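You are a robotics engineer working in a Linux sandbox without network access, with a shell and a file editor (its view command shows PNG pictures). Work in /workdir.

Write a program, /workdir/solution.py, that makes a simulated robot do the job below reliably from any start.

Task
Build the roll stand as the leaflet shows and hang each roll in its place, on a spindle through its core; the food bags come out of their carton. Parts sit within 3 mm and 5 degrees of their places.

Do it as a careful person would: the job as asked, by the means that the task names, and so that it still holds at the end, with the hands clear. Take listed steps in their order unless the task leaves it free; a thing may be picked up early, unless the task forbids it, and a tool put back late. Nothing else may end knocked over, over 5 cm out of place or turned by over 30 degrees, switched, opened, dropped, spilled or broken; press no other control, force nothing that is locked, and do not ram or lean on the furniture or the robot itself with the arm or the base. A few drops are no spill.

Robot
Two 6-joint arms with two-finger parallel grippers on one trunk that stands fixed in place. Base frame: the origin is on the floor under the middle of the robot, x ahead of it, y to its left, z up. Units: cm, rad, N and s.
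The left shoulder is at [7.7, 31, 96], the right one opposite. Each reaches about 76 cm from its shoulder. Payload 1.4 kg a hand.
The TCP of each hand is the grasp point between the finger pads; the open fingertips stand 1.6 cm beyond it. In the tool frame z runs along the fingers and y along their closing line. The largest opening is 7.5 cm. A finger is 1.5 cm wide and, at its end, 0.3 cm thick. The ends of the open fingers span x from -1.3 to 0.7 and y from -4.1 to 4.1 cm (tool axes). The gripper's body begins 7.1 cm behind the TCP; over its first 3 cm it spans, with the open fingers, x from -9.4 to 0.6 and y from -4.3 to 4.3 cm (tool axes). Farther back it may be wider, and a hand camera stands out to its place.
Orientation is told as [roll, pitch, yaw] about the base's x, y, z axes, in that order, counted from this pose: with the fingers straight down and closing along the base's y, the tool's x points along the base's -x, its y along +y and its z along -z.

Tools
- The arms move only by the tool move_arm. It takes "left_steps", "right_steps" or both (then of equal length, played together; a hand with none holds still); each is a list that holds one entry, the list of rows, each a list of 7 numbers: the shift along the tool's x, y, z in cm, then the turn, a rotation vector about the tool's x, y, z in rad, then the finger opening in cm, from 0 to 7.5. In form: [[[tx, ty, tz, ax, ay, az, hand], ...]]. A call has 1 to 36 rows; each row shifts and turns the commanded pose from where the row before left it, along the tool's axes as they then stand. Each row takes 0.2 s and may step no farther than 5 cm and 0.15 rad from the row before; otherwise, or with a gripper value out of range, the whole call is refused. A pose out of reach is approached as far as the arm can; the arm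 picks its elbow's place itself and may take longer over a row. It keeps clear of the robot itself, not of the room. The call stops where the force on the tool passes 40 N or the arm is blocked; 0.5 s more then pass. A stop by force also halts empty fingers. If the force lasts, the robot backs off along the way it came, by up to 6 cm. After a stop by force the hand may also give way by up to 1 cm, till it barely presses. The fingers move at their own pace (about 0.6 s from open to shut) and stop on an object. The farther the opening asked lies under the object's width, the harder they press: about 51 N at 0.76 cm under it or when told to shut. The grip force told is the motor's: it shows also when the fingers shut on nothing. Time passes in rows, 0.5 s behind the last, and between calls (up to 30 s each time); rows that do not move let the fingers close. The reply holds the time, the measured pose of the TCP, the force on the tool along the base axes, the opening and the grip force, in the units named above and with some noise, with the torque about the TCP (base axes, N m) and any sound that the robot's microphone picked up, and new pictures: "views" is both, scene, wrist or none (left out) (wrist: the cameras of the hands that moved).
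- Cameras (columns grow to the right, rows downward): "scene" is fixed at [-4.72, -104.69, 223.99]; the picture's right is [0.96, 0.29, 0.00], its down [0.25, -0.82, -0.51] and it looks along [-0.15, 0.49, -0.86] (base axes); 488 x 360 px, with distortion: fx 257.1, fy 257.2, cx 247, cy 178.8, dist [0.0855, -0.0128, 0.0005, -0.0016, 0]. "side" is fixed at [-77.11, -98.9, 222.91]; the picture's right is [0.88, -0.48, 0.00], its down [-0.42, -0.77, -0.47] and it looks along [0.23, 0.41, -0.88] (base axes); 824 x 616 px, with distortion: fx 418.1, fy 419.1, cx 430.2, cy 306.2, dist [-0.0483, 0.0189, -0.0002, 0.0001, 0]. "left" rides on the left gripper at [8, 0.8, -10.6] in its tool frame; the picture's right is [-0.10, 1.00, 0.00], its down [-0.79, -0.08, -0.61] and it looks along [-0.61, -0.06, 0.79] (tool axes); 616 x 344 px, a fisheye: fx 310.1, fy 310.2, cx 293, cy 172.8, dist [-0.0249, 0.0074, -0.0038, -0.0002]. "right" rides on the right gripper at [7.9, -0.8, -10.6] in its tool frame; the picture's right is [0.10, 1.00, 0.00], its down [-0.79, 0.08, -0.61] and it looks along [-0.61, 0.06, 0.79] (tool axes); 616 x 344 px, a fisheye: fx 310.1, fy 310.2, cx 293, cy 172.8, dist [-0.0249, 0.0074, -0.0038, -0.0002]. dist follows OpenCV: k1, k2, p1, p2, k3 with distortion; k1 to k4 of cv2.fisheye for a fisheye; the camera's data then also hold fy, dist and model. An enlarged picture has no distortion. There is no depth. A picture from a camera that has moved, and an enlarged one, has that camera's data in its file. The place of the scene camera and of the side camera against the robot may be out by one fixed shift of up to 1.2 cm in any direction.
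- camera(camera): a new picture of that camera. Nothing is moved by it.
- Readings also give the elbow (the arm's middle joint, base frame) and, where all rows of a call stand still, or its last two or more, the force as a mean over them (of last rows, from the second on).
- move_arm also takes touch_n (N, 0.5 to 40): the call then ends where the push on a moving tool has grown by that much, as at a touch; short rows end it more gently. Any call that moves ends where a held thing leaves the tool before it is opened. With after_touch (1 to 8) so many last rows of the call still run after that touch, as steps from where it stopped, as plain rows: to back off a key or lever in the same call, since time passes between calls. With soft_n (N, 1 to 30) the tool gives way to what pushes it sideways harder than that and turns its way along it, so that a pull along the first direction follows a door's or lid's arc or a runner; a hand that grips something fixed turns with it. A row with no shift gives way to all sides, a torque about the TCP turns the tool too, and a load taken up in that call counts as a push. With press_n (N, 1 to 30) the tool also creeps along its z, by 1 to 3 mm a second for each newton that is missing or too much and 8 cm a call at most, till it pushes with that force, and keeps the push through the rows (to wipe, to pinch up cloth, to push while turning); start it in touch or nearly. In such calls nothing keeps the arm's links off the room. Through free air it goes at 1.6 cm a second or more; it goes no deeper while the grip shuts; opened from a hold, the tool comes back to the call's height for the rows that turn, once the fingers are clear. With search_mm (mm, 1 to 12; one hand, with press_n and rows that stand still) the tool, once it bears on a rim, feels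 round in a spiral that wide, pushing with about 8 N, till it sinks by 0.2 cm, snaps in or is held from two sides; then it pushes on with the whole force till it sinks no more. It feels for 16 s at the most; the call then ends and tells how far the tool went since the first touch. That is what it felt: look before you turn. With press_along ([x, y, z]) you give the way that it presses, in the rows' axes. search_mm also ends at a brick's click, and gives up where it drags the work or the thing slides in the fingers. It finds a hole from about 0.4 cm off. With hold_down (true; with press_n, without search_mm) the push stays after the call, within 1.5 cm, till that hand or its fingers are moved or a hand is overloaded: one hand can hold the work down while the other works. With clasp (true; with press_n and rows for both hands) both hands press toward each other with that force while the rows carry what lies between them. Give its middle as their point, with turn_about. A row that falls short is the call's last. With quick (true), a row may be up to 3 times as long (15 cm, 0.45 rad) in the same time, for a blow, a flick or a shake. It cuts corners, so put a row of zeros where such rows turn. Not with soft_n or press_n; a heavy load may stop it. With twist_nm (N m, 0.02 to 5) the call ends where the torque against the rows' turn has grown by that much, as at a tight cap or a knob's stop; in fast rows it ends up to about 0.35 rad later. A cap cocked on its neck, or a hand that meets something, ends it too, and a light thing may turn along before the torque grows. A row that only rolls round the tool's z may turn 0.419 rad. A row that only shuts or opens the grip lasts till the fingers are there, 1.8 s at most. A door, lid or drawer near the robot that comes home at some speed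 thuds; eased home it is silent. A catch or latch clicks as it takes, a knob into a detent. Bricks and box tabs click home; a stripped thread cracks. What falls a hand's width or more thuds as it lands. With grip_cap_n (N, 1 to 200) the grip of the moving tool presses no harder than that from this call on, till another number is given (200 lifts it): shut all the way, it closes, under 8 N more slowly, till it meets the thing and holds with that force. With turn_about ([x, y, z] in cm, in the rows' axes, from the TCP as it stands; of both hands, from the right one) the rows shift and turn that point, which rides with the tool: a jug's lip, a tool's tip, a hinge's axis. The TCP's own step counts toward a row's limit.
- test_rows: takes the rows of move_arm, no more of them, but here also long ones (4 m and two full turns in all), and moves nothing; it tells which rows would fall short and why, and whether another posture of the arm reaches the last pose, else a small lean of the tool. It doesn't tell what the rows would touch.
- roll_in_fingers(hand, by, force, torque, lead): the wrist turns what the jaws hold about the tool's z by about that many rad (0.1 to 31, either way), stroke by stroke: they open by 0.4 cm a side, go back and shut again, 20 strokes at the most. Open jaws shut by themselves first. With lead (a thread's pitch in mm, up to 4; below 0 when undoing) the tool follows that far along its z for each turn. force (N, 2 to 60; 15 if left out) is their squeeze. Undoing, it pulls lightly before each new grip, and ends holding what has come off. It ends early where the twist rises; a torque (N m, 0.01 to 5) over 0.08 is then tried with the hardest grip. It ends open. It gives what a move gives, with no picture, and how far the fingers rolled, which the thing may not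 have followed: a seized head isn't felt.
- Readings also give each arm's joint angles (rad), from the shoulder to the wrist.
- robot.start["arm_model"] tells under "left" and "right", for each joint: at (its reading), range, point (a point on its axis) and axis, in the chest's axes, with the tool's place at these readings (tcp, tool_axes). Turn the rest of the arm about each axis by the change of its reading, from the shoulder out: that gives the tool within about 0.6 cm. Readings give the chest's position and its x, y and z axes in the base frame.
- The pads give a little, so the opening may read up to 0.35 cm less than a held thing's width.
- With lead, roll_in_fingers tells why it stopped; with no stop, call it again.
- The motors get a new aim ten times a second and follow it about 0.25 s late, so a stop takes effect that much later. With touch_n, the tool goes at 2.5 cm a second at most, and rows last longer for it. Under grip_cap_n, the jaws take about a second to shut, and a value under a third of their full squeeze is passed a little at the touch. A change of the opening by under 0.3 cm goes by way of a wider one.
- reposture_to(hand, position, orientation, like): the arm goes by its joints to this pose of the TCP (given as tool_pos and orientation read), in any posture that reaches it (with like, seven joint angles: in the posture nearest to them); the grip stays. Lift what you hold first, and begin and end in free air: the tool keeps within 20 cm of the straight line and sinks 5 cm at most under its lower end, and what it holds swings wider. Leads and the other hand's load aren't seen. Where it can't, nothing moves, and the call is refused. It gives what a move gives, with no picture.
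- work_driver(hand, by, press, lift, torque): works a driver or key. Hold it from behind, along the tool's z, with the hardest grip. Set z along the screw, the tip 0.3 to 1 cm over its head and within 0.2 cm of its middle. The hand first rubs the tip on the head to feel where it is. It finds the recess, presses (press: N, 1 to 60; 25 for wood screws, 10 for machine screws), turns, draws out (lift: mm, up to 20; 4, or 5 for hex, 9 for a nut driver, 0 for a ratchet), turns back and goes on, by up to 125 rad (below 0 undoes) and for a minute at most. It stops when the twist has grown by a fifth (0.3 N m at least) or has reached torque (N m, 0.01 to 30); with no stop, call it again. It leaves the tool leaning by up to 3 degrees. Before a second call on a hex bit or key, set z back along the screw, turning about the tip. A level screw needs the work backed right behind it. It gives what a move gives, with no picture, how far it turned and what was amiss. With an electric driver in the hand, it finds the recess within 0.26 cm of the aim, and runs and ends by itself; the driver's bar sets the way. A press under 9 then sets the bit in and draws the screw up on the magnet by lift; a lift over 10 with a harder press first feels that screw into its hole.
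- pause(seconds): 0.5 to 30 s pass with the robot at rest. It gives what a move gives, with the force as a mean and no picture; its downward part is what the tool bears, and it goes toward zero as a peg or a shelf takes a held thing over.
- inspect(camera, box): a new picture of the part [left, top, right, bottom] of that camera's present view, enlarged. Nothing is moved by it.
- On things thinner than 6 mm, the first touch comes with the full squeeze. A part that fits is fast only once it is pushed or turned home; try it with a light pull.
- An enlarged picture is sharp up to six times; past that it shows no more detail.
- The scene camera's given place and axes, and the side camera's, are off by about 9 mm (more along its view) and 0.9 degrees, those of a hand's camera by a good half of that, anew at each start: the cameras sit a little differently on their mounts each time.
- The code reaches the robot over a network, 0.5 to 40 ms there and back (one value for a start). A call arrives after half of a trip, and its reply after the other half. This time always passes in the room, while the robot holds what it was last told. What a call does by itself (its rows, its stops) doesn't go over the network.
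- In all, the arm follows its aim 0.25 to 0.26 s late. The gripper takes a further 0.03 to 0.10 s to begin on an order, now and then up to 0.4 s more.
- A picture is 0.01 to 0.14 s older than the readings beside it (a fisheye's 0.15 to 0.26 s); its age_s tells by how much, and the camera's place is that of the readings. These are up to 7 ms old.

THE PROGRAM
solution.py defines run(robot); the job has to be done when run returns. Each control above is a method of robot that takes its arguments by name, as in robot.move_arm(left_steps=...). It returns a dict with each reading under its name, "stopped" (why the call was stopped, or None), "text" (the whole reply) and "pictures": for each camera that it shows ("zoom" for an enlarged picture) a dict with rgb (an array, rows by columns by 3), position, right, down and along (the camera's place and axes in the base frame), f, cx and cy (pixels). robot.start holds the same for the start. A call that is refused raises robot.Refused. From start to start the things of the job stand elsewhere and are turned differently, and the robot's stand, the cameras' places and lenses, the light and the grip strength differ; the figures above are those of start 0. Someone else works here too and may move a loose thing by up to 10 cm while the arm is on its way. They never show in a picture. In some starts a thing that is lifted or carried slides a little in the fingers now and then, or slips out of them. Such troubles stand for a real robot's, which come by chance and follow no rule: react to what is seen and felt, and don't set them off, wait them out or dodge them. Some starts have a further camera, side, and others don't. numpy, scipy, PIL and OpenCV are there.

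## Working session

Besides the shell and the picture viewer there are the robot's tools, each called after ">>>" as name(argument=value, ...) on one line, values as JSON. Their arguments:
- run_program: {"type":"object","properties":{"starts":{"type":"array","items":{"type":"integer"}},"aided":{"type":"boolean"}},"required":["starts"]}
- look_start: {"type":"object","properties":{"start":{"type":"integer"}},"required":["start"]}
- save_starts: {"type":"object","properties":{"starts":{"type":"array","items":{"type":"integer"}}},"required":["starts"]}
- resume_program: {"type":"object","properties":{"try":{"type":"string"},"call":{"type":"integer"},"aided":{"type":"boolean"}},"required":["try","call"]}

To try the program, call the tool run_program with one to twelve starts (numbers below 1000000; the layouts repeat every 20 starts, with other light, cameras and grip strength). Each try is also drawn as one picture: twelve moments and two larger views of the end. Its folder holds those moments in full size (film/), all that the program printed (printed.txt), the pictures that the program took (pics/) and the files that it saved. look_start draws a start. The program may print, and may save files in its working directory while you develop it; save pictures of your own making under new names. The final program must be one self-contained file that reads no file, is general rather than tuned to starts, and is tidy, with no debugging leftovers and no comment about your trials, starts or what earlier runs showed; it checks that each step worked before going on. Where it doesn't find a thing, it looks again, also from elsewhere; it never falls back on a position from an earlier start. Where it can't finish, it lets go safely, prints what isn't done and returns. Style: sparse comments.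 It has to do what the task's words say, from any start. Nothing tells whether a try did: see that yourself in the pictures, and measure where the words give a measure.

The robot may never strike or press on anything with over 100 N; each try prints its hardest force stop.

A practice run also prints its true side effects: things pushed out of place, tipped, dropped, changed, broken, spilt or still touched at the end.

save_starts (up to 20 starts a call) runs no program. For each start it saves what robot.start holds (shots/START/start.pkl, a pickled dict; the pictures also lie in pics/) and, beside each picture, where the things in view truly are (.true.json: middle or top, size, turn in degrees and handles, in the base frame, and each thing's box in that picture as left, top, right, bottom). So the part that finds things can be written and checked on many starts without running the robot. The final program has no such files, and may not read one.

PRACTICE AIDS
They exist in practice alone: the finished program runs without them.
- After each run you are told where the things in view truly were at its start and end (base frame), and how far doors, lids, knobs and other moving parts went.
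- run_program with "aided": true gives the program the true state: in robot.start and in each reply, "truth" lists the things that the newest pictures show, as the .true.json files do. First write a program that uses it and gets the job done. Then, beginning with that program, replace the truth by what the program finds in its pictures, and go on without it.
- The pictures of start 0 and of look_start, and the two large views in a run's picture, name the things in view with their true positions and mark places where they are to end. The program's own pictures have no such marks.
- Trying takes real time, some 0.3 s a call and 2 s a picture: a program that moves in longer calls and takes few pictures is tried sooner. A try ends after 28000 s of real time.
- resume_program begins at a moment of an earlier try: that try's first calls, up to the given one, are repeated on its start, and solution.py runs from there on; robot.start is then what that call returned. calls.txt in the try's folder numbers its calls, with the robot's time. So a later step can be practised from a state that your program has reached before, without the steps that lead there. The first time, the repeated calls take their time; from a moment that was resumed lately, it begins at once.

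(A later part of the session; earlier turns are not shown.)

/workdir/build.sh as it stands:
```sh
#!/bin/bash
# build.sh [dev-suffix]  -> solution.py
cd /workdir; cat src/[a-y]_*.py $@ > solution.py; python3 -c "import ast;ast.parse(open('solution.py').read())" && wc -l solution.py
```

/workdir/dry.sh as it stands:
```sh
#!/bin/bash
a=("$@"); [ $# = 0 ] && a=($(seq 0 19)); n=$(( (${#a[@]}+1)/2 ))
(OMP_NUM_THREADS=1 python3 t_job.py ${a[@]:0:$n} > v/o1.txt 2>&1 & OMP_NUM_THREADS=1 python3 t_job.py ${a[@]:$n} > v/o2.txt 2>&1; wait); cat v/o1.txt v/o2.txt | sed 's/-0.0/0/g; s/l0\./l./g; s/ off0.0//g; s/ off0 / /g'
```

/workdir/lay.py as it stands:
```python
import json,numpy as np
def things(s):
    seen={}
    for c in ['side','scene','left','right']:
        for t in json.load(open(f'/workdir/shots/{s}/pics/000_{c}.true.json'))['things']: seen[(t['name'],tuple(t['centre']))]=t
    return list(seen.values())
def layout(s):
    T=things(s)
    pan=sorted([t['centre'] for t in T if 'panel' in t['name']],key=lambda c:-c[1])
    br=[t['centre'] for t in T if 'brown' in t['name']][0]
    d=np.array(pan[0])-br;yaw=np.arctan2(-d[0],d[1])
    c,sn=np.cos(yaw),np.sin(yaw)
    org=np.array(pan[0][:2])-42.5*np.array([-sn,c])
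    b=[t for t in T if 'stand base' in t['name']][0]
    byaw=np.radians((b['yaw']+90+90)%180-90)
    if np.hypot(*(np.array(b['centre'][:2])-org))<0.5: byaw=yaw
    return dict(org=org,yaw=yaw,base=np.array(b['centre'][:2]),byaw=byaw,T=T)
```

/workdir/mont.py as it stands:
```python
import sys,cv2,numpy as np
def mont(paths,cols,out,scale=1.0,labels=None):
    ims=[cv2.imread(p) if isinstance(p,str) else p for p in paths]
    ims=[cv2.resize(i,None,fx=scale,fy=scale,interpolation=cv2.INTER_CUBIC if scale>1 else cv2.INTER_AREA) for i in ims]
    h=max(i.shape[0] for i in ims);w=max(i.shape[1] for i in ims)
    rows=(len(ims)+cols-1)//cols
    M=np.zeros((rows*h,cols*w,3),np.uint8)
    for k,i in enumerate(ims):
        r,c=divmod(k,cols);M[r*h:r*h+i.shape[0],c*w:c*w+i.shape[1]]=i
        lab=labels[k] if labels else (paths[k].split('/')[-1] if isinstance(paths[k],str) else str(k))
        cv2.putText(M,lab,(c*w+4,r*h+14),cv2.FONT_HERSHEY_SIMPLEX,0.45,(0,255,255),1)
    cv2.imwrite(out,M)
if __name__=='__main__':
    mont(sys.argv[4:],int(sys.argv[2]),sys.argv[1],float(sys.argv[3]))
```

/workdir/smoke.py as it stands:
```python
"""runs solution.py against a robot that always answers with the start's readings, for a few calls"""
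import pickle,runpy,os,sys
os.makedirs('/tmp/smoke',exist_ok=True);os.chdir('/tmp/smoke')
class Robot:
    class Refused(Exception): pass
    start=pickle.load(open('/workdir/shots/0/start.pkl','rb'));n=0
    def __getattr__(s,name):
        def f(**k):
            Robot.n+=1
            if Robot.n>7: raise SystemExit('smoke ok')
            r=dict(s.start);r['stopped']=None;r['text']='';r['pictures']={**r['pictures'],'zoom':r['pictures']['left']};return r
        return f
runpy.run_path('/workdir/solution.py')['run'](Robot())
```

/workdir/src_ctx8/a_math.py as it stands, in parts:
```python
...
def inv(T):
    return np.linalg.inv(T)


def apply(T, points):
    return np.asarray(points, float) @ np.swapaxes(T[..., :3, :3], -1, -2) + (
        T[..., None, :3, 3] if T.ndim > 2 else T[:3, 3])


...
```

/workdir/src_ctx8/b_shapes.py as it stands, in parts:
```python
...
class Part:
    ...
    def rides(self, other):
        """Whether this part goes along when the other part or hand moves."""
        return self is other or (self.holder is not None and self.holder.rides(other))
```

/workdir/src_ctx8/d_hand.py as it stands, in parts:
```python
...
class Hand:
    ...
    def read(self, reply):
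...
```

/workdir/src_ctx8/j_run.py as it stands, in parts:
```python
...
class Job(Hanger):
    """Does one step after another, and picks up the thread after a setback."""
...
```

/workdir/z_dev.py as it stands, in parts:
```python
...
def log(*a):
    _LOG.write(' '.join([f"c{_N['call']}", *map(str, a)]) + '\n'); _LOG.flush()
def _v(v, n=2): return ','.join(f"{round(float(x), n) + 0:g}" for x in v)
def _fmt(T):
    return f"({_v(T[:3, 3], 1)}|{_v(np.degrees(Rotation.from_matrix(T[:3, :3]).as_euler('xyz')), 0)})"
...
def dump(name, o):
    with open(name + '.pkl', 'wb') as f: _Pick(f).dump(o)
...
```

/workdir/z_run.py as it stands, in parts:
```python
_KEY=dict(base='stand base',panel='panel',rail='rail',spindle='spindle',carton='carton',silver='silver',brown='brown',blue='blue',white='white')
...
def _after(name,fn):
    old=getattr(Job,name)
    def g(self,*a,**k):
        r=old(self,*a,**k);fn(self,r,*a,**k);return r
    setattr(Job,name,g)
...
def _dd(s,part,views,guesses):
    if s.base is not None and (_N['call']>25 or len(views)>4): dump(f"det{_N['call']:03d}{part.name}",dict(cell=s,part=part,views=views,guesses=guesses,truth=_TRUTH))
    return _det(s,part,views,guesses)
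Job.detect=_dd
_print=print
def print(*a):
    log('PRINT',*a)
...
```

```bash
cd /workdir && python3 - <<'EOF'
s=open('z_run.py').read()
s=s.replace('''    if s.base is not None and (_N['call']>25 or len(views)>4): dump(''','''    if s.base is not None and (_N['call']>40 or part.name in ('carton','white','spindle')): dump(''')
s=s.replace('''_print=print
''','''_LAST={}
def _moved(s,r,control,**k):
    B=_TRUTH.get('board')
    if B is None or not r.get('pictures') or 'now' not in _TRUTH: return
    held=[(t.name,apply(inv(s.board.pose)@t.pose,(t.shape.low+t.shape.high)/2)) for t in s.things if any(t.rides(h) for h in s.hands)]
    for t in _TRUTH['now']:
        c=apply(inv(B),t['centre']);old=_LAST.setdefault(t['name'],[])
        if any(_KEY[n] in t['name'] and np.linalg.norm(m-c)<8 for n,m in held): continue
        if all(np.linalg.norm(c-o)>0.22 for o in old):
            if _N['call']>30: log('    MOVED',t['name'],_v(c,1),'tilt',t['tilt'],'near',_v(min(old,key=lambda o:np.linalg.norm(o-c)),1) if old else '')
            old.append(c)
_after('call',_moved)
_rack=Job.in_rack
def _rk(s,part):
    r=_rack(s,part);log('RACK',part.name,_fmt(part.place),r);return r
Job.in_rack=_rk
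_print=print
''')
open('z_run.py','w').write(s)
EOF
cat lg.py; ./build.sh z_dev.py z_run.py && python3 smoke.py; ./dry.sh 2 5 | cut -c1-400
```

```text
"""lg.py run_glob level [from_call [to_call]]: level 0 = steps, 1 = +fits/moves summary, 2 = +main movers, 3 = all"""
import sys,glob,re
a=sys.argv;lv=int(a[2]);lo=int(a[3]) if len(a)>3 else 0;hi=int(a[4]) if len(a)>4 else 9999
for f in sorted(glob.glob(f'runs/{a[1]}/log.txt')):
    print('==',f);out=[];c=0;last=9;lw="";pw=''
    for l in open(f):
        l=l.rstrip();m=re.match(r'c(\d+) (.*)',l)
        if not m: continue
        c=int(m[1]);t=m[2]
        if not lo<=c<=hi: continue
        w=t.split()[0] if t.split() else ''
        if w=='Traceback' or (w=='!!' and pw=='!!'): continue
        pw=w
        k=3 if w.startswith('~') or w in('recheck','sight','try_place') else 2 if w.startswith(('*','=TRUE','=SEEN')) or w in('settle','jaws','rise') else 1 if re.match(r'fit\d',w) or w in('slide','go','watch','align','park','calibrate','let_go','scan','lift','show','seek','RELEASE','enter','audit','insert','fill','load','line_up','run_in','find','!!') else None if w=='->' else 0
        if k is None:
            if last<=lv and out and not (lw=='settle'): out[-1]+=' '+t.strip()
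            continue
        last,lw=k,w
        if w=='slide': t=re.sub(r'(\([^()]*\) )+(\([^()]*\) )',r'..\2',t)
        t=re.sub(r"\{[^}]*\}|( \.)+(?= |$)| sd \([^)]*\)" if lv<3 else r"\{[^}]*\}",'',t)
        if k<=lv: out.append(f'{c} {t.strip()}'[:200])
    print('\n'.join(out))
2652 solution.py
2 L:pa(1 l.3) R:pa(1 l.4) L:pa(1 l.3) L:ra(4 l.1) R:ra(0 l0H) L:ra(0 l.2) R:si(-1 l.4) L:sp(-12 l.4) @2,-1,19/98 off0.6 R:br(-3 l.4) L:sp(-12 l.4) @1,-11,18/74 R:bl(-3 l.4) L:sp(-6 l.5) @-11,-3,16/91 off6.1 @-4,-12,16/90 L:sp(-12 l.7) R:wh(-8 l.4) R:wh(-5 l.3) L:sp(-6 l.7) @-5,-13,19/90 off5.9 @-2,3,18/88 L:sp(-12 l.7) | rows 2058 calls 289 looks 63 45s
5 L:pa(1 l.5) L:pa(1 l.3) L:ra(4 l.2) R:ra(0 l0H) L:ra(0 l.2) R:si(-1 l.4) L:sp(-12 l.6) @-9,-23,17/79 R:br(-3 l.4) L:sp(-12 l.6) @3,-5,19/108 R:bl(-3 l.4) L:sp(-12 l.6) @2,-15,18/102 R:ca(-2 l.2) put[ -1. -30.],80 R:wh(-8 l.4) R:wh(-6 l.1) L:sp(-12 l.6) @-8,-21,15/99 R:ca(-2 l.2) put[  0. -41.],0 | rows 2114 calls 274 looks 60 29ssmoke ok
```

```bash
cd /workdir && cat t_x.py dev.py; ls runs/023_*/det*.pkl
```

```text
from dev import *
import sys
for p in sys.argv[1:]:
    d=load(p);c=d['cell'];part=d['part'];B=d['truth']['board'];t=time.time()
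    for v in c.recent: revive(v)
    S=Search(part.shape,d['views'],c.still(),c.board.pose);t1=time.time();P=S.likely(np.eye(4),5);t2=time.time()
    print(p,len(d['views']),f"{t1-t:.1f} {t2-t1:.1f}s",[(apply(inv(B),x['centre']).round(1).tolist()) for x in d['truth']['now'] if part.name in x['name']])
    size=(part.shape.high-part.shape.low)/2
    for q,s in zip(P,S.score(P,size)):
        part.holder,part.place=c.board,q;m=c.try_place(part,d['views'],FOUND+DROPPED)
        print('  ',q[:3,3].round(1),round(np.degrees(heading(q))),round(np.degrees(q[2,0])),f"{s:.2f} -> {m:.2f}",part.place[:3,3].round(1))
"""offline helpers"""
import glob,pickle,json,time
for f in sorted(glob.glob('/workdir/src/[a-y]_*.py')): exec(compile(open(f).read(),f,'exec'))
from lay import layout
from mont import mont
np.set_printoptions(precision=2,suppress=True,linewidth=170)
def rpy(p,o):
    T=shift(*p);T[:3,:3]=Rotation.from_euler('xyz',o).as_matrix();return T@FINGERS_DOWN
class H:
    def __init__(s,pose,mount): s.place=pose;s.mount=mount
    @property
    def pose(s): return s.place
def hand_parts(h,w):
    return [Part('f',FINGERS[s],shift(0,s*w/2,0),h) for s in(-1,1)]+[Part('palm',PALM,np.eye(4),h)]
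def truth_parts(s):
    L=layout(s);B=flat_pose(*L['org'],BOARD_Z,L['yaw'])
    P=[Part('board',BOARD,B),Part('rack',RACK,B),Part('leaflet',LEAFLET,B),Part('base',BASE,flat_pose(*L['base'],BOARD_Z,L['byaw']))]
    for t in L['T']:
        n=t['name'];c=t['centre'];y=np.radians(t['yaw'])
        if abs(wrap(y-L['yaw']))<0.012:y=L['yaw']
        if 'panel' in n:P.append(Part('panel',PANEL,flat_pose(c[0],c[1],75,y)))
        if 'rail' in n:P.append(Part('rail',RAIL,flat_pose(c[0],c[1],75.5,y)))
        if 'spindle' in n:P.append(Part('spindle',SPINDLE,flat_pose(*c,y)))
        if 'carton' in n:P+= [Part('carton',CARTON,B@shift(0.3,-40.7,0)),Part('flap',FLAP,B@shift(0.3,-40.7,0))]
        for k in ROLLS:
            if n.startswith(k):P.append(Part(k,ROLLS[k],flat_pose(*c,y)))
    return P
def draw(view,parts,wanted=None,sc=2,gamma=0.7):
    m=outline(view,parts,wanted or parts);pl,me=edges_near(view,m,4,3)
    im=cv2.resize((255*(view.rgb[...,::-1]/255)**gamma).astype(np.uint8),None,fx=sc,fy=sc,interpolation=cv2.INTER_CUBIC)
    hit=((np.abs(pl)<1.3)&(me>0.06)).any(1)
    for uv,h,sd in zip(m['uv'],hit,m['sides']):
        cv2.circle(im,tuple(((uv+.5)*sc*16-8).astype(int)),14,((0,255,0) if sd[0]!=sd[1] else (255,200,0)) if h else (0,0,255),-1,cv2.LINE_AA,4)
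    return im
PAL=np.array([(60,160,60),(60,200,240),(20,80,170),(240,140,40),(170,170,170),(0,0,0),(255,0,255)],np.float32)
def classes(view): return (view.colours@PAL[:6]).astype(np.uint8)
def bgr(view,g=0.7): return (255*(view.rgb[...,::-1]/255)**g).astype(np.uint8)
class R: pass
_SH={**{k:v for k,v in list(globals().items()) if isinstance(v,Shape)},**{'roll:'+k:v for k,v in ROLLS.items()},**{f'finger:{k}':v for k,v in FINGERS.items()}}
class _Un(pickle.Unpickler):
    def persistent_load(s,k): return None if k=='robot' else globals()[k[6:]] if k.startswith('class:') else _SH.get(k)
def revive(v):
    rgb=v.rgb;cam,bl=v.camera,v.blockers;pic=dict(rgb=rgb,f=v.focal[0],fy=v.focal[1],cx=v.centre[0]+.5,cy=v.centre[1]+.5)
    if v.dist is not None: pic.update(dist=v.dist,model='fisheye')
    G=cv2.GaussianBlur;cv2.GaussianBlur=lambda a,*k:a
    try: v.__init__(pic,cam,np.ones(3,np.float32))
    finally: cv2.GaussianBlur=G
    v.blockers=bl
def load(p):
    d=_Un(open(p,'rb')).load()
    for v in d.get('views',[]): revive(v)
    return d
runs/023_start19/det019silver.pkl
runs/023_start19/det022blue.pkl
runs/023_start19/det022brown.pkl
runs/023_start19/det022silver.pkl
runs/023_start19/det022white.pkl
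runs/023_start19/det408panel.pkl
runs/023_start2/det353spindle.pkl
runs/023_start2/det356spindle.pkl
runs/023_start5/det220spindle.pkl
runs/023_start5/det223spindle.pkl
runs/023_start5/det298blue.pkl
runs/023_start8/det259blue.pkl
runs/023_start8/det294spindle.pkl
```

>>> run_program(starts=[2,5,8,9,15,16,19,11], aided=true)

```text
start 2: the program ran to its end; ended at 1221 s after 516 calls; force stops 0; side effects: none; picture: runs/024_start2/film.png
truly, at the start (base frame, cm): roll stand base middle [46.5, -8.0, 76.1], turned -87.0 degrees; slotted side panel middle [44.1, 34.4, 80.9], turned 3.0 degrees; notched tie rail middle [44.5, 26.8, 77.1], turned 3.0 degrees; slotted side panel middle [44.3, 30.6, 80.9], turned 3.0 degrees; notched tie rail middle [44.7, 23.0, 77.1], turned 3.0 degrees; roll spindle middle [44.9, 19.7, 76.5], turned 3.0 degrees; white food bag roll middle [43.3, -49.0, 77.0], turned 3.0 degrees; roll spindle middle [44.6, 42.5, 74.1], turned 2.0 degrees; blue cling film roll middle [48.0, -34.1, 76.5], turned 3.0 degrees; roll spindle middle [45.3, 13.1, 76.5], turned 3.0 degrees; brown baking paper roll middle [47.6, -26.8, 76.9], turned 3.0 degrees; roll spindle middle [45.5, 9.8, 76.5], turned 3.0 degrees; silver foil roll middle [48.4, -41.4, 76.5], turned 3.0 degrees; opened carton middle [49.0, -48.6, 78.3], turned -87.0 degrees; green parts board middle [57.0, -7.4, 75.1], turned -87.0 degrees
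truly, at the end (base frame, cm): roll stand base middle [46.5, -8.0, 76.1], turned -87.0 degrees; slotted side panel middle [45.8, 3.1, 82.4], turned 3.0 degrees; notched tie rail middle [34.2, -8.7, 80.9], turned -87.0 degrees; slotted side panel middle [47.0, -19.2, 82.4], turned 3.0 degrees; notched tie rail middle [58.6, -7.3, 86.3], turned -87.0 degrees; roll spindle middle [54.8, -7.4, 85.4], turned -87.0 degrees; white food bag roll middle [38.0, -8.6, 81.0], turned 93.0 degrees; roll spindle middle [38.1, -8.5, 81.7], turned -87.0 degrees; blue cling film roll middle [43.6, -8.1, 82.2], turned 93.0 degrees; roll spindle middle [49.1, -7.9, 84.2], turned -87.0 degrees; brown baking paper roll middle [49.1, -7.8, 83.5], turned 93.0 degrees; roll spindle middle [43.5, -8.2, 83.0], turned -87.0 degrees; silver foil roll middle [54.8, -7.6, 84.7], turned 93.0 degrees; opened carton middle [49.0, -48.6, 78.3], turned -87.0 degrees
299 Setback: the spindle is not where it was.
382 Setback: the spindle is not where it was.
456 Setback: the spindle of the white roll does not settle in its slots.
516 The stand is built and the rolls hang.
516 1220.8 1680

start 5: the program ran to its end; ended at 1146 s after 499 calls; force stops 0; side effects: none; picture: runs/024_start5/film.png
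truly, at the start (base frame, cm): roll stand base middle [45.9, 4.5, 76.1], turned 88.0 degrees; slotted side panel middle [46.7, 44.4, 80.9], turned -1.0 degrees; notched tie rail middle [46.6, 36.8, 77.1], turned -1.0 degrees; slotted side panel middle [46.6, 40.6, 80.9], turned -1.0 degrees; notched tie rail middle [46.5, 33.0, 77.1], turned -1.0 degrees; roll spindle middle [46.5, 29.7, 76.5], turned -1.0 degrees; white food bag roll middle [40.2, -38.7, 77.0], turned -1.0 degrees; roll spindle middle [46.4, 26.4, 76.5], turned -1.0 degrees; blue cling film roll middle [45.9, -24.2, 76.5], turned -1.0 degrees; roll spindle middle [46.4, 23.1, 76.5], turned -1.0 degrees; brown baking paper roll middle [45.9, -16.9, 76.9], turned -1.0 degrees; roll spindle middle [46.4, 19.8, 76.5], turned -1.0 degrees; silver foil roll middle [45.8, -31.5, 76.5], turned -1.0 degrees; opened carton middle [45.9, -38.8, 78.3], turned -91.0 degrees; green parts board middle [56.7, 1.8, 75.1], turned -91.0 degrees
truly, at the end (base frame, cm): roll stand base middle [45.9, 4.5, 76.1], turned 88.0 degrees; slotted side panel middle [46.2, 15.7, 82.4], turned -2.0 degrees; notched tie rail middle [58.0, 4.1, 86.3], turned -92.0 degrees; slotted side panel middle [45.4, -6.7, 82.4], turned -2.0 degrees; notched tie rail middle [33.6, 5.0, 80.9], turned -92.0 degrees; roll spindle middle [48.7, 4.4, 84.2], turned -92.0 degrees; white food bag roll middle [37.5, 4.8, 81.0], turned 88.0 degrees; roll spindle middle [54.3, 4.3, 85.4], turned -92.0 degrees; blue cling film roll middle [43.0, 4.6, 82.2], turned 88.0 degrees; roll spindle middle [43.1, 4.7, 83.0], turned -92.0 degrees; brown baking paper roll middle [48.7, 4.6, 83.5], turned 89.0 degrees; roll spindle middle [37.5, 4.9, 81.7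], turned -92.0 degrees; silver foil roll middle [54.4, 4.3, 84.8], turned 88.0 degrees; opened carton middle [45.9, -38.9, 78.3], turned -91.0 degrees
177 Setback: the silver roll or its spindle has shifted in the fingers.
344 Setback: the blue roll does not sit in its place.
499 The stand is built and the rolls hang.
499 1146.5 1515

start 8: the program ran to its end; ended at 943 s after 391 calls; force stops 0; side effects: none; picture: runs/024_start8/film.png
truly, at the start (base frame, cm): roll stand base middle [47.7, -3.4, 76.1], turned -92.0 degrees; slotted side panel middle [48.9, 39.1, 80.9], turned -2.0 degrees; notched tie rail middle [48.7, 31.5, 77.1], turned -2.0 degrees; slotted side panel middle [48.8, 35.3, 80.9], turned -2.0 degrees; notched tie rail middle [48.6, 27.7, 77.1], turned -2.0 degrees; roll spindle middle [48.5, 24.4, 76.5], turned -2.0 degrees; white food bag roll middle [43.9, -54.8, 75.6], turned -10.0 degrees; roll spindle middle [48.4, 21.1, 76.5], turned -2.0 degrees; blue cling film roll middle [46.9, -29.5, 76.5], turned -2.0 degrees; roll spindle middle [48.3, 17.8, 76.5], turned -2.0 degrees; brown baking paper roll middle [47.2, -22.2, 76.9], turned -2.0 degrees; roll spindle middle [48.2, 14.5, 76.5], turned -2.0 degrees; silver foil roll middle [46.7, -36.8, 76.5], turned -2.0 degrees; opened carton middle [46.8, -44.1, 78.3], turned -92.0 degrees; green parts board middle [58.2, -3.7, 75.1], turned -92.0 degrees; roll stand leaflet middle [75.4, -26.2, 88.0], turned -92.0 degrees
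truly, at the end (base frame, cm): roll stand base middle [47.7, -3.4, 76.1], turned -92.0 degrees; slotted side panel middle [48.1, 7.8, 82.4], turned -2.0 degrees; notched tie rail middle [59.9, -3.8, 86.3], turned -92.0 degrees; slotted side panel middle [47.3, -14.6, 82.4], turned -2.0 degrees; notched tie rail middle [35.5, -3.0, 80.9], turned -92.0 degrees; roll spindle middle [44.9, -3.2, 83.0], turned -92.0 degrees; white food bag roll middle [39.2, -3.0, 81.0], turned 88.0 degrees; roll spindle middle [50.6, -3.3, 84.2], turned -92.0 degrees; blue cling film roll middle [44.9, -3.3, 82.3], turned 88.0 degrees; roll spindle middle [56.2, -3.7, 85.4], turned -92.0 degrees; brown baking paper roll middle [50.4, -3.5, 83.5], turned 88.0 degrees; roll spindle middle [39.2, -2.9, 81.7], turned -92.0 degrees; silver foil roll middle [56.1, -3.5, 84.8], turned 89.0 degrees; opened carton middle [46.8, -44.1, 78.3], turned -92.0 degrees
391 The stand is built and the rolls hang.
391 942.6 1195

start 9: the program ran to its end; ended at 1099 s after 468 calls; force stops 0; side effects: none; picture: runs/024_start9/film.png
truly, at the start (base frame, cm): roll stand base middle [35.4, 11.1, 76.1], turned -90.0 degrees; slotted side panel middle [35.1, 53.6, 80.9], turned 0.0 degrees; notched tie rail middle [35.2, 46.0, 77.1], turned 0.0 degrees; slotted side panel middle [35.1, 49.8, 80.9], turned 0.0 degrees; notched tie rail middle [35.2, 42.2, 77.1], turned 0.0 degrees; roll spindle middle [35.2, 38.9, 76.5], turned 0.0 degrees; white food bag roll middle [30.3, -29.6, 77.0], turned 0.0 degrees; roll spindle middle [35.3, 35.6, 76.5], turned 0.0 degrees; blue cling film roll middle [43.0, -14.7, 76.5], turned 1.0 degrees; roll spindle middle [35.3, 32.3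, 76.5], turned 0.0 degrees; brown baking paper roll middle [35.6, -7.7, 76.9], turned 0.0 degrees; roll spindle middle [35.3, 29.0, 76.5], turned 0.0 degrees; silver foil roll middle [35.7, -22.3, 76.5], turned 0.0 degrees; green parts board middle [45.9, 11.2, 75.1], turned -90.0 degrees; opened carton middle [36.0, -29.6, 78.3], turned -90.0 degrees; roll stand leaflet middle [64.0, -10.7, 88.0], turned -90.0 degrees
truly, at the end (base frame, cm): roll stand base middle [35.4, 11.1, 76.1], turned -90.0 degrees; slotted side panel middle [35.3, 22.3, 82.4], turned 0.0 degrees; notched tie rail middle [23.3, 11.0, 80.9], turned -89.0 degrees; slotted side panel middle [35.6, -0.1, 82.4], turned 0.0 degrees; notched tie rail middle [47.7, 11.2, 86.3], turned -89.0 degrees; roll spindle middle [27.1, 11.2, 81.7], turned -89.0 degrees; white food bag roll middle [27.1, 11.3, 81.1], turned 91.0 degrees; roll spindle middle [32.6, 11.3, 83.0], turned -89.0 degrees; blue cling film roll middle [32.7, 11.1, 82.3], turned 91.0 degrees; roll spindle middle [43.9, 11.3, 85.4], turned -89.0 degrees; brown baking paper roll middle [38.2, 11.1, 83.5], turned 92.0 degrees; roll spindle middle [38.2, 11.1, 84.2], turned -89.0 degrees; silver foil roll middle [43.9, 11.4, 84.7], turned 91.0 degrees; opened carton middle [36.1, -29.6, 78.3], turned -89.0 degrees
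468 The stand is built and the rolls hang.
468 1099.0 1344

start 15: the program ran to its end; ended at 506 s after 202 calls; force stops 0; side effects: none; picture: runs/024_start15/film.png
truly, at the start (base frame, cm): roll stand base middle [46.9, -5.8, 76.1], turned -176.0 degrees; slotted side panel middle [48.7, 35.9, 80.9], turned 3.0 degrees; notched tie rail middle [49.0, 28.3, 77.1], turned 3.0 degrees; slotted side panel middle [48.9, 32.1, 80.9], turned 3.0 degrees; notched tie rail middle [49.2, 24.6, 77.1], turned 3.0 degrees; roll spindle middle [49.4, 21.2, 76.5], turned 3.0 degrees; white food bag roll middle [46.9, -47.4, 77.0], turned 3.0 degrees; roll spindle middle [56.2, 45.5, 74.1], turned 165.0 degrees; blue cling film roll middle [51.8, -32.6, 76.5], turned 3.0 degrees; roll spindle middle [49.7, 14.6, 76.5], turned 3.0 degrees; brown baking paper roll middle [51.4, -25.3, 76.9], turned 3.0 degrees; roll spindle middle [49.8, 11.3, 76.5], turned 3.0 degrees; silver foil roll middle [52.1, -39.9, 76.5], turned 3.0 degrees; green parts board middle [61.1, -6.0, 75.1], turned -87.0 degrees; opened carton middle [52.7, -47.2, 78.3], turned -87.0 degrees
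truly, at the end (base frame, cm): roll stand base middle [46.9, -5.8, 76.1], turned -176.0 degrees; slotted side panel middle [44.3, 33.1, 82.6], turned 3.0 degrees; notched tie rail middle [49.0, 28.3, 77.1], turned 3.0 degrees; slotted side panel middle [41.7, -9.4, 77.5], turned -84.0 degrees; notched tie rail middle [49.2, 24.6, 77.1], turned 3.0 degrees; roll spindle middle [49.4, 21.2, 76.5], turned 3.0 degrees; white food bag roll middle [46.9, -47.4, 77.0], turned 3.0 degrees; roll spindle middle [56.2, 45.5, 74.1], turned 165.0 degrees; blue cling film roll middle [51.8, -32.6, 76.5], turned 3.0 degrees; roll spindle middle [49.7, 14.7, 76.5], turned 3.0 degrees; brown baking paper roll middle [51.5, -25.4, 76.9], turned 3.0 degrees; roll spindle middle [49.8, 11.4, 76.5], turned 3.0 degrees; silver foil roll middle [52.1, -39.9, 76.5], turned 3.0 degrees; opened carton middle [52.7, -47.2, 78.3], turned -87.0 degrees
49 Setback: the panel does not show over its place.
100 Setback: the panel does not show over its place.
111 Setback: the panel does not show over its place.
124 Setback: the panel does not show over its place.
136 Setback: the panel does not show over its place.
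148 Setback: the panel does not show over its place.
160 Setback: the panel does not show over its place.
177 Setback: the panel does not show over its place.
188 Setback: the panel is not where it was.
202 Not done: left panel, rear rail, front rail, silver roll, brown roll, blue roll, white roll.
202 506.4 876

start 16: the program ran to its end; ended at 1003 s after 433 calls; force stops 0; side effects: none; picture: runs/024_start16/film.png
truly, at the start (base frame, cm): roll stand base middle [45.0, -2.5, 76.1], turned -90.0 degrees; slotted side panel middle [45.3, 40.0, 80.9], turned 0.0 degrees; notched tie rail middle [45.2, 32.4, 77.1], turned 0.0 degrees; slotted side panel middle [45.2, 36.2, 80.9], turned 0.0 degrees; notched tie rail middle [45.2, 28.6, 77.1], turned 0.0 degrees; roll spindle middle [45.2, 25.3, 76.5], turned 0.0 degrees; white food bag roll middle [39.2, -43.2, 77.0], turned 0.0 degrees; roll spindle middle [45.1, 22.0, 76.5], turned 0.0 degrees; blue cling film roll middle [41.8, -33.4, 76.5], turned -16.0 degrees; roll spindle middle [45.1, 18.7, 76.5], turned 0.0 degrees; brown baking paper roll middle [44.8, -21.3, 76.9], turned 0.0 degrees; roll spindle middle [45.1, 15.4, 76.5], turned 0.0 degrees; silver foil roll middle [40.4, -54.1, 75.3], turned 170.0 degrees; opened carton middle [44.9, -43.2, 78.3], turned -90.0 degrees; green parts board middle [55.5, -2.6, 75.1], turned -90.0 degrees; roll stand leaflet middle [73.2, -24.7, 88.0], turned -90.0 degrees
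truly, at the end (base frame, cm): roll stand base middle [45.0, -2.5, 76.1], turned -90.0 degrees; slotted side panel middle [45.0, 8.7, 82.4], turned 0.0 degrees; notched tie rail middle [57.2, -2.5, 86.3], turned -90.0 degrees; slotted side panel middle [44.9, -13.7, 82.4], turned 0.0 degrees; notched tie rail middle [32.7, -2.5, 80.9], turned -90.0 degrees; roll spindle middle [42.1, -2.5, 83.0], turned -90.0 degrees; white food bag roll middle [36.5, -2.5, 81.0], turned 90.0 degrees; roll spindle middle [47.8, -2.3, 84.2], turned -90.0 degrees; blue cling film roll middle [42.2, -2.5, 82.3], turned 90.0 degrees; roll spindle middle [53.3, -2.3, 85.4], turned -90.0 degrees; brown baking paper roll middle [47.7, -2.5, 83.5], turned 91.0 degrees; roll spindle middle [36.6, -2.4, 81.7], turned -90.0 degrees; silver foil roll middle [53.3, -2.6, 84.7], turned -90.0 degrees; opened carton middle [45.0, -43.2, 78.3], turned -90.0 degrees
433 The stand is built and the rolls hang.
433 1003.1 1258

start 19: the program ran to its end; ended at 1011 s after 404 calls; force stops 0; side effects: none; picture: runs/024_start19/film.png
truly, at the start (base frame, cm): roll stand base middle [34.0, -4.8, 76.1], turned -90.0 degrees; slotted side panel middle [34.0, 37.7, 80.9], turned 0.0 degrees; notched tie rail middle [34.0, 30.1, 77.1], turned 0.0 degrees; slotted side panel middle [34.0, 33.9, 80.9], turned 0.0 degrees; notched tie rail middle [34.0, 26.3, 77.1], turned 0.0 degrees; roll spindle middle [34.0, 23.0, 76.5], turned 0.0 degrees; white food bag roll middle [19.4, -46.1, 76.7], turned 94.0 degrees; roll spindle middle [34.0, 19.7, 76.5], turned 0.0 degrees; blue cling film roll middle [34.0, -30.9, 76.5], turned 0.0 degrees; roll spindle middle [34.0, 16.4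, 76.5], turned 0.0 degrees; brown baking paper roll middle [34.0, -23.6, 76.9], turned 0.0 degrees; roll spindle middle [34.0, 13.1, 76.5], turned 0.0 degrees; silver foil roll middle [33.4, -52.9, 75.3], turned -5.0 degrees; opened carton middle [34.2, -45.5, 78.3], turned -90.0 degrees; green parts board middle [44.5, -4.8, 75.1], turned -90.0 degrees; roll stand leaflet middle [62.4, -26.8, 88.0], turned -90.0 degrees
truly, at the end (base frame, cm): roll stand base middle [34.0, -4.8, 76.1], turned -90.0 degrees; slotted side panel middle [34.0, 6.4, 82.4], turned 0.0 degrees; notched tie rail middle [21.8, -4.8, 80.9], turned -90.0 degrees; slotted side panel middle [34.0, -16.0, 82.4], turned 0.0 degrees; notched tie rail middle [46.2, -4.8, 86.3], turned -90.0 degrees; roll spindle middle [25.7, -4.9, 81.7], turned 90.0 degrees; white food bag roll middle [25.8, -4.9, 81.1], turned -90.0 degrees; roll spindle middle [31.2, -4.6, 83.0], turned 90.0 degrees; blue cling film roll middle [31.1, -4.7, 82.3], turned 90.0 degrees; roll spindle middle [42.5, -4.7, 85.4], turned 90.0 degrees; brown baking paper roll middle [36.8, -4.7, 83.5], turned 90.0 degrees; roll spindle middle [36.8, -4.8, 84.2], turned 90.0 degrees; silver foil roll middle [42.5, -4.9, 84.7], turned 90.0 degrees; opened carton middle [34.2, -45.5, 78.3], turned -90.0 degrees
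404 The stand is built and the rolls hang.
404 1011.3 1279

start 11: the program ran to its end; ended at 1220 s after 500 calls; force stops 1, the hardest at 40 N; side effects: none; picture: runs/024_start11/film.png
truly, at the start (base frame, cm): roll stand base middle [50.6, 11.4, 76.1], turned -92.0 degrees; slotted side panel middle [51.8, 53.9, 80.9], turned -2.0 degrees; notched tie rail middle [51.5, 46.3, 77.1], turned -2.0 degrees; slotted side panel middle [51.7, 50.1, 80.9], turned -2.0 degrees; notched tie rail middle [51.4, 42.5, 77.1], turned -2.0 degrees; roll spindle middle [51.3, 39.2, 76.5], turned -2.0 degrees; white food bag roll middle [44.2, -39.9, 75.5], turned -15.0 degrees; roll spindle middle [51.3, 35.9, 76.5], turned -2.0 degrees; blue cling film roll middle [49.8, -14.7, 76.5], turned -2.0 degrees; roll spindle middle [51.2, 32.6, 76.5], turned -2.0 degrees; brown baking paper roll middle [50.0, -7.4, 76.9], turned -2.0 degrees; roll spindle middle [51.1, 29.3, 76.5], turned -2.0 degrees; silver foil roll middle [49.6, -22.0, 76.5], turned -2.0 degrees; opened carton middle [49.7, -29.3, 78.3], turned -92.0 degrees
truly, at the end (base frame, cm): roll stand base middle [50.6, 11.4, 76.1], turned -92.0 degrees; slotted side panel middle [50.8, 22.6, 82.4], turned -2.0 degrees; notched tie rail middle [62.7, 11.0, 86.3], turned 88.0 degrees; slotted side panel middle [50.2, 0.2, 82.4], turned -2.0 degrees; notched tie rail middle [38.3, 11.8, 80.9], turned -92.0 degrees; roll spindle middle [47.8, 11.4, 83.0], turned -92.0 degrees; white food bag roll middle [42.1, 11.8, 81.1], turned 89.0 degrees; roll spindle middle [53.3, 11.5, 84.2], turned -92.0 degrees; blue cling film roll middle [47.8, 11.6, 82.3], turned 88.0 degrees; roll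 spindle middle [59.0, 11.2, 85.4], turned -92.0 degrees; brown baking paper roll middle [53.2, 11.4, 83.5], turned 88.0 degrees; roll spindle middle [42.2, 11.9, 81.7], turned -92.0 degrees; silver foil roll middle [58.9, 11.2, 84.8], turned 89.0 degrees; opened carton middle [49.7, -29.3, 78.3], turned -92.0 degrees
87 Setback: no hand can bring the rail to its place.
93 Setback: no hand can bring the rail to its place.
246 Setback: the silver roll does not sit in its place.
440 Setback: the spindle does not run into the white roll.
445 Setback: the hands find no place to thread the white roll.
450 Setback: no free way for the left hand.
500 The stand is built and the rolls hang.
500 1219.6 1603
```

```bash
cd /workdir; ls runs/024_start15 | grep -v "^fit" | head -60; python3 lg.py 024_start15 1 20 102 | cut -c1-170
```

```text
calls.txt
det032carton.pkl
det032spindle.pkl
det032white.pkl
film
film.png
log.txt
pics
printed.txt
reloc052.pkl
reloc082.pkl
reloc104.pkl
reloc115.pkl
reloc128.pkl
reloc140.pkl
reloc188.pkl
solution.py
step032.pkl
step049.pkl
step053.pkl
step078.pkl
step100.pkl
step105.pkl
step111.pkl
step116.pkl
step124.pkl
step129.pkl
step136.pkl
step141.pkl
step148.pkl
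step153.pkl
step160.pkl
step165.pkl
step177.pkl
step182.pkl
== runs/024_start15/log.txt
20 watch right
20 go right (59.1,-30.6,94.7|-168,-20,-87) ->  off (0,0.07,0.06|0.3,-0.1,-0.3) F -10,-2,-1 w 7.49
22 fit8 0.1s 34:0.76
22 scan
23 park left
24 watch right
24 go right (56.2,-2.9,95.7|-156,-8,-74) ->  off (-0.05,0.04,-0.02|-0.3,-0.4,0.3) F -11,-7,-3 w 7.49
26 fit9 0.4s 269:0.72
26 scan
27 watch left
27 go left (40.2,26.8,100.4|172,-16,92) ->  off (0.03,0.1,0.08|0.1,0.3,0.3) F -5,3,-3 w 7.5
29 fit10 0.5s 693:0.46
29 scan
30 watch left
30 go left (51.9,44.9,101.1|158,-14,110) ->  off (0.05,-0.16,0.29|0.1,0.1,-0.3) F -3,-1,-2 w 7.5
32 fit11 1.3s 507:0.87
32 RACK panel (0,38.7,0.3|0,0,0) True
32 RACK panel (0,42.5,0.3|0,0,0) True
32 RACK rail (0,31.1,0.8|0,0,0) True
32 RACK rail (0,34.9,0.8|0,0,0) True
32 RACK spindle (0,17.9,1.8|0,0,0) True
32 RACK spindle (0,21.2,1.8|0,0,0) False
32 RACK spindle (0,24.5,1.8|0,0,0) False
32 RACK spindle (0,27.8,1.8|0,0,0) True
32 find base
32 FOUND base (-3.8,0.6,-0.1|0,0,-89)
32 find carton
32 FOUND carton (0.9,-40.6,0.1|0,0,0)
32 find silver
32 FOUND silver (0,-33.3,2.4|0,-2,1)
32 find brown
32 FOUND brown (0.1,-18.6,2.4|0,0,0)
32 find blue
32 FOUND blue (0.1,-26,2|0,0,0)
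32 find white
32 FOUND white (-5.4,-40.7,2.5|0,0,0)
32 find spindle
32 FOUND spindle (7.9,51.8,-0.6|0,0,163)
32 find spindle
32 FOUND spindle (0,17.8,1.9|0,0,-180)
32 STEP t=76
32 fill right panel left panel
32 TAKE left panel x1.2 z6.6 l0.3 s0.0
33 go left (49.1,36.3,88.1|-180,17,-177) ->  off (-0.01,0.13,-0.14|0,0,0.1) F -1,0,0 w 7.5
35 seek left panel
36 fit12 0.4s 685:0.98
36 go left (49,36.3,87.2|180,17,-177) ->  off (-0.02,0.01,-0.11|0,0.1,-0.1) F 4,0,1 w 7.5
38 fit13 0.4s 691:0.98
40 slide left (49.1,36.3,81.8|180,17,-177) ->  off (0,0.08,0.07|0.2,0,-0.1) F 0,0,2 w 2.51
43 lift left
43 slide left (49.1,36.3,85.6|180,17,-177) ->  off (-0.41,0,-0.74|0.1,1.2,0.2) F -4,1,-3 w 0.99
44 insert left right panel
44 go left (35.2,-3.8,87|180,17,94)
44 park right ->  off (-0.1,0.22,-0.04|0,0,0.1) F -1,1,-2 w 0.95
46 watch right
46 go right (31,-22.8,90.7|146,22,-178) ->  off (0.07,-0.34,0.17|0.1,0,-0.2) F 2,-2,2 w 7.49
47 align left (0.5,-11.2,5.3|0,-2,0) 0.50
49 fit14 1.4s 367:0.51 891:0.85
49 fit15 1.4s 364:0.70 889:0.86
49 !! align the panel does not show over its place
49 PRINT Setback: the panel does not show over its place.
49 RECOVER 1 t=144
51 seek right panel
52 fit16 1.4s 881:0.86 333:0.66
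52 fit17 3.5s 891:0.86 347:0.67
52 RELOCATE panel (-5.34,-0.02,0.17|-1.7,1,1.2)
52 fit18 1.1s 882:0.90 330:0.67
52 WRONG panel (-15.5,3.5,11.8) tilt 2 h 12.9 err (1.1,2.6,-1|1.1) -> True -> 1
52 seek right base
53 fit19 1.0s 871:0.90
53 WRONG panel (-15.6,3.6,11.7) tilt 2 h 13.0 err (1.1,2.6,-0.9|1.1) -> True -> 1
53 STEP t=165
53 fill right panel left panel
53 insert left right panel
53 go left (35.2,-8.7,87.3|178,18,93) ->  off (0.1,-0.02,-0.2|0.1,0.3,0) F -6,8,-4 w 0.95
54 watch right
54 go right (32.5,-24.7,82.4|155,0,179) ->  off (-0.01,0.43,-0.12|0.1,0.4,-0.2) F -4,0,1 w 7.49
55 align left (0.5,-11.2,5.3|0,-2,0) 0.50
58 fit20 2.8s 375:0.47 662:0.88
58 WRONG panel (-16.4,-2.1,12.8) tilt 4 h 13.7 err (1.4,2.9,-1.1|2.2)
58 align left (0.5,-11.2,3.8|0,-2,0) 0.20
60 fit21 1.1s 366:0.48 631:0.87
60 WRONG panel (-16.5,-2.2,11.1) tilt 4 h 13.7 err (1.3,2.9,-1.3|2.1)
63 fit22 2.4s 364:0.50 639:0.86
63 WRONG panel (-16.4,-2.4,11.3) tilt 4 h 13.5 err (1.4,3.1,-1.4|2.0)
67 fit23 1.9s 362:0.53 646:0.85
67 WRONG panel (-16.6,-2.5,11.4) tilt 5 h 13.7 err (1.4,3.1,-1.4|1.7)
67 enter left right panel (0,-11.2,1.8|0,0,0)
67 slide left ..(35,-9.3,84|178,19,92) ->  off (-0.02,0.08,-0.04|-0.1,-0.2,0.2) F 0,0,-1 w 0.95
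70 fit24 1.4s 354:0.59 620:0.85
70 WRONG panel (-16.5,-2.6,9.5) tilt 3 h 13.0 err (1.4,3.3,-1|2.1)
70 slide left ..(35,-9.5,83.1|178,19,91) ->  off (0.22,0.19,0.7|-0.1,-0.7,0.5) F -6,5,1 w 0.97
72 fit25 2.7s 347:0.58 619:0.85
72 WRONG panel (-16.5,-2.8,9.3) tilt 3 h 12.9 err (1.5,3.6,-1|2.1)
72 slide left ..(35,-9.7,82.2|178,19,91) ->  off (0.06,0.06,0.96|-0.2,-0.6,0.5) F -3,2,4 w 0.99
74 fit26 2.2s 333:0.62 635:0.83
74 WRONG panel (-16.4,-3,8.7) tilt 2 h 11.8 err (1.4,3.6,-0.9|2.1)
74 RELEASE panel (-0.21,-11.02,1.67|1,1,0.5) F 1,-1,3
74 let_go left base
76 slide left (34.8,-9.6,90.3|177,19,92) ->  off (0.27,-0.38,0.49|-0.9,-0.6,-0.1) F 8,-10,1 w 4.45
77 audit right panel
78 MOVED slotted side panel -16.4,-3,8.7 tilt 2 near 0,38.7,6.2
78 fit27 1.0s 724:0.88 384:0.55
78 WRONG panel (-16.4,-3,8.7) tilt 2 h 11.8 err (1.1,3.1,-0.5|1.2)
78 STEP t=222
78 fill left panel
78 TAKE left panel x-6.5 z5.0 l0.9 s0.0
79 go left (41.2,39.7,86.5|-180,52,-177) ->  off (0.09,-0.03,0.15|0.1,-0.7,0.1) F 3,-1,2 w 7.46
81 seek left panel
82 fit28 0.3s 434:0.80
82 RELOCATE panel (0.88,-0.04,0|0.1,-0.1,0.1) -> True -> 1
84 slide left (41.1,39.7,80.1|180,52,-177) ->  off (-0.17,0.03,0.02|-0.1,0,0.1) F 1,-2,4 w 4.5
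87 lift left
87 slide left (41.2,39.7,84|180,52,-177) ->  off (-1.08,-0.29,-1.07|-0.6,2.5,0) F -1,0,-4 w 0.97
88 insert left left panel
88 go left (56.7,5.2,85.7|-180,52,94) ->  off (0.25,0.23,-0.23|1.2,-0.3,0.5) F -4,1,-1 w 0.97
89 watch right
89 go right (50.3,-8.6,87.3|-172,29,-175) ->  off (0.13,-0.08,0|0.2,0.1,0.3) F -4,-2,0 w 7.49
90 align left (0.5,11.2,5.3|0,-2,0) 0.50
92 MOVED slotted side panel -9,-2.4,2.8 tilt 97 near -16.4,-3,8.7
92 fit29 1.0s 280:0.24 598:0.78
92 fit30 1.1s 261:0.21 599:0.83
94 fit31 1.7s 266:0.23 633:0.86
94 align left (0.5,11.2,3.8|0,-2,0) 0.20
100 fit32 1.1s 259:0.22 516:0.84
100 fit33 0.9s 259:0.22 512:0.84
100 !! align the panel does not show over its place
100 PRINT Setback: the panel does not show over its place.
100 RECOVER 1 t=271
101 slide left (57.3,4.4,85.2|-179,53,97) ->  off (0.02,0.12,-0.43|0.2,0.2,-0.1) F -7,2,-4 w 0.97
```

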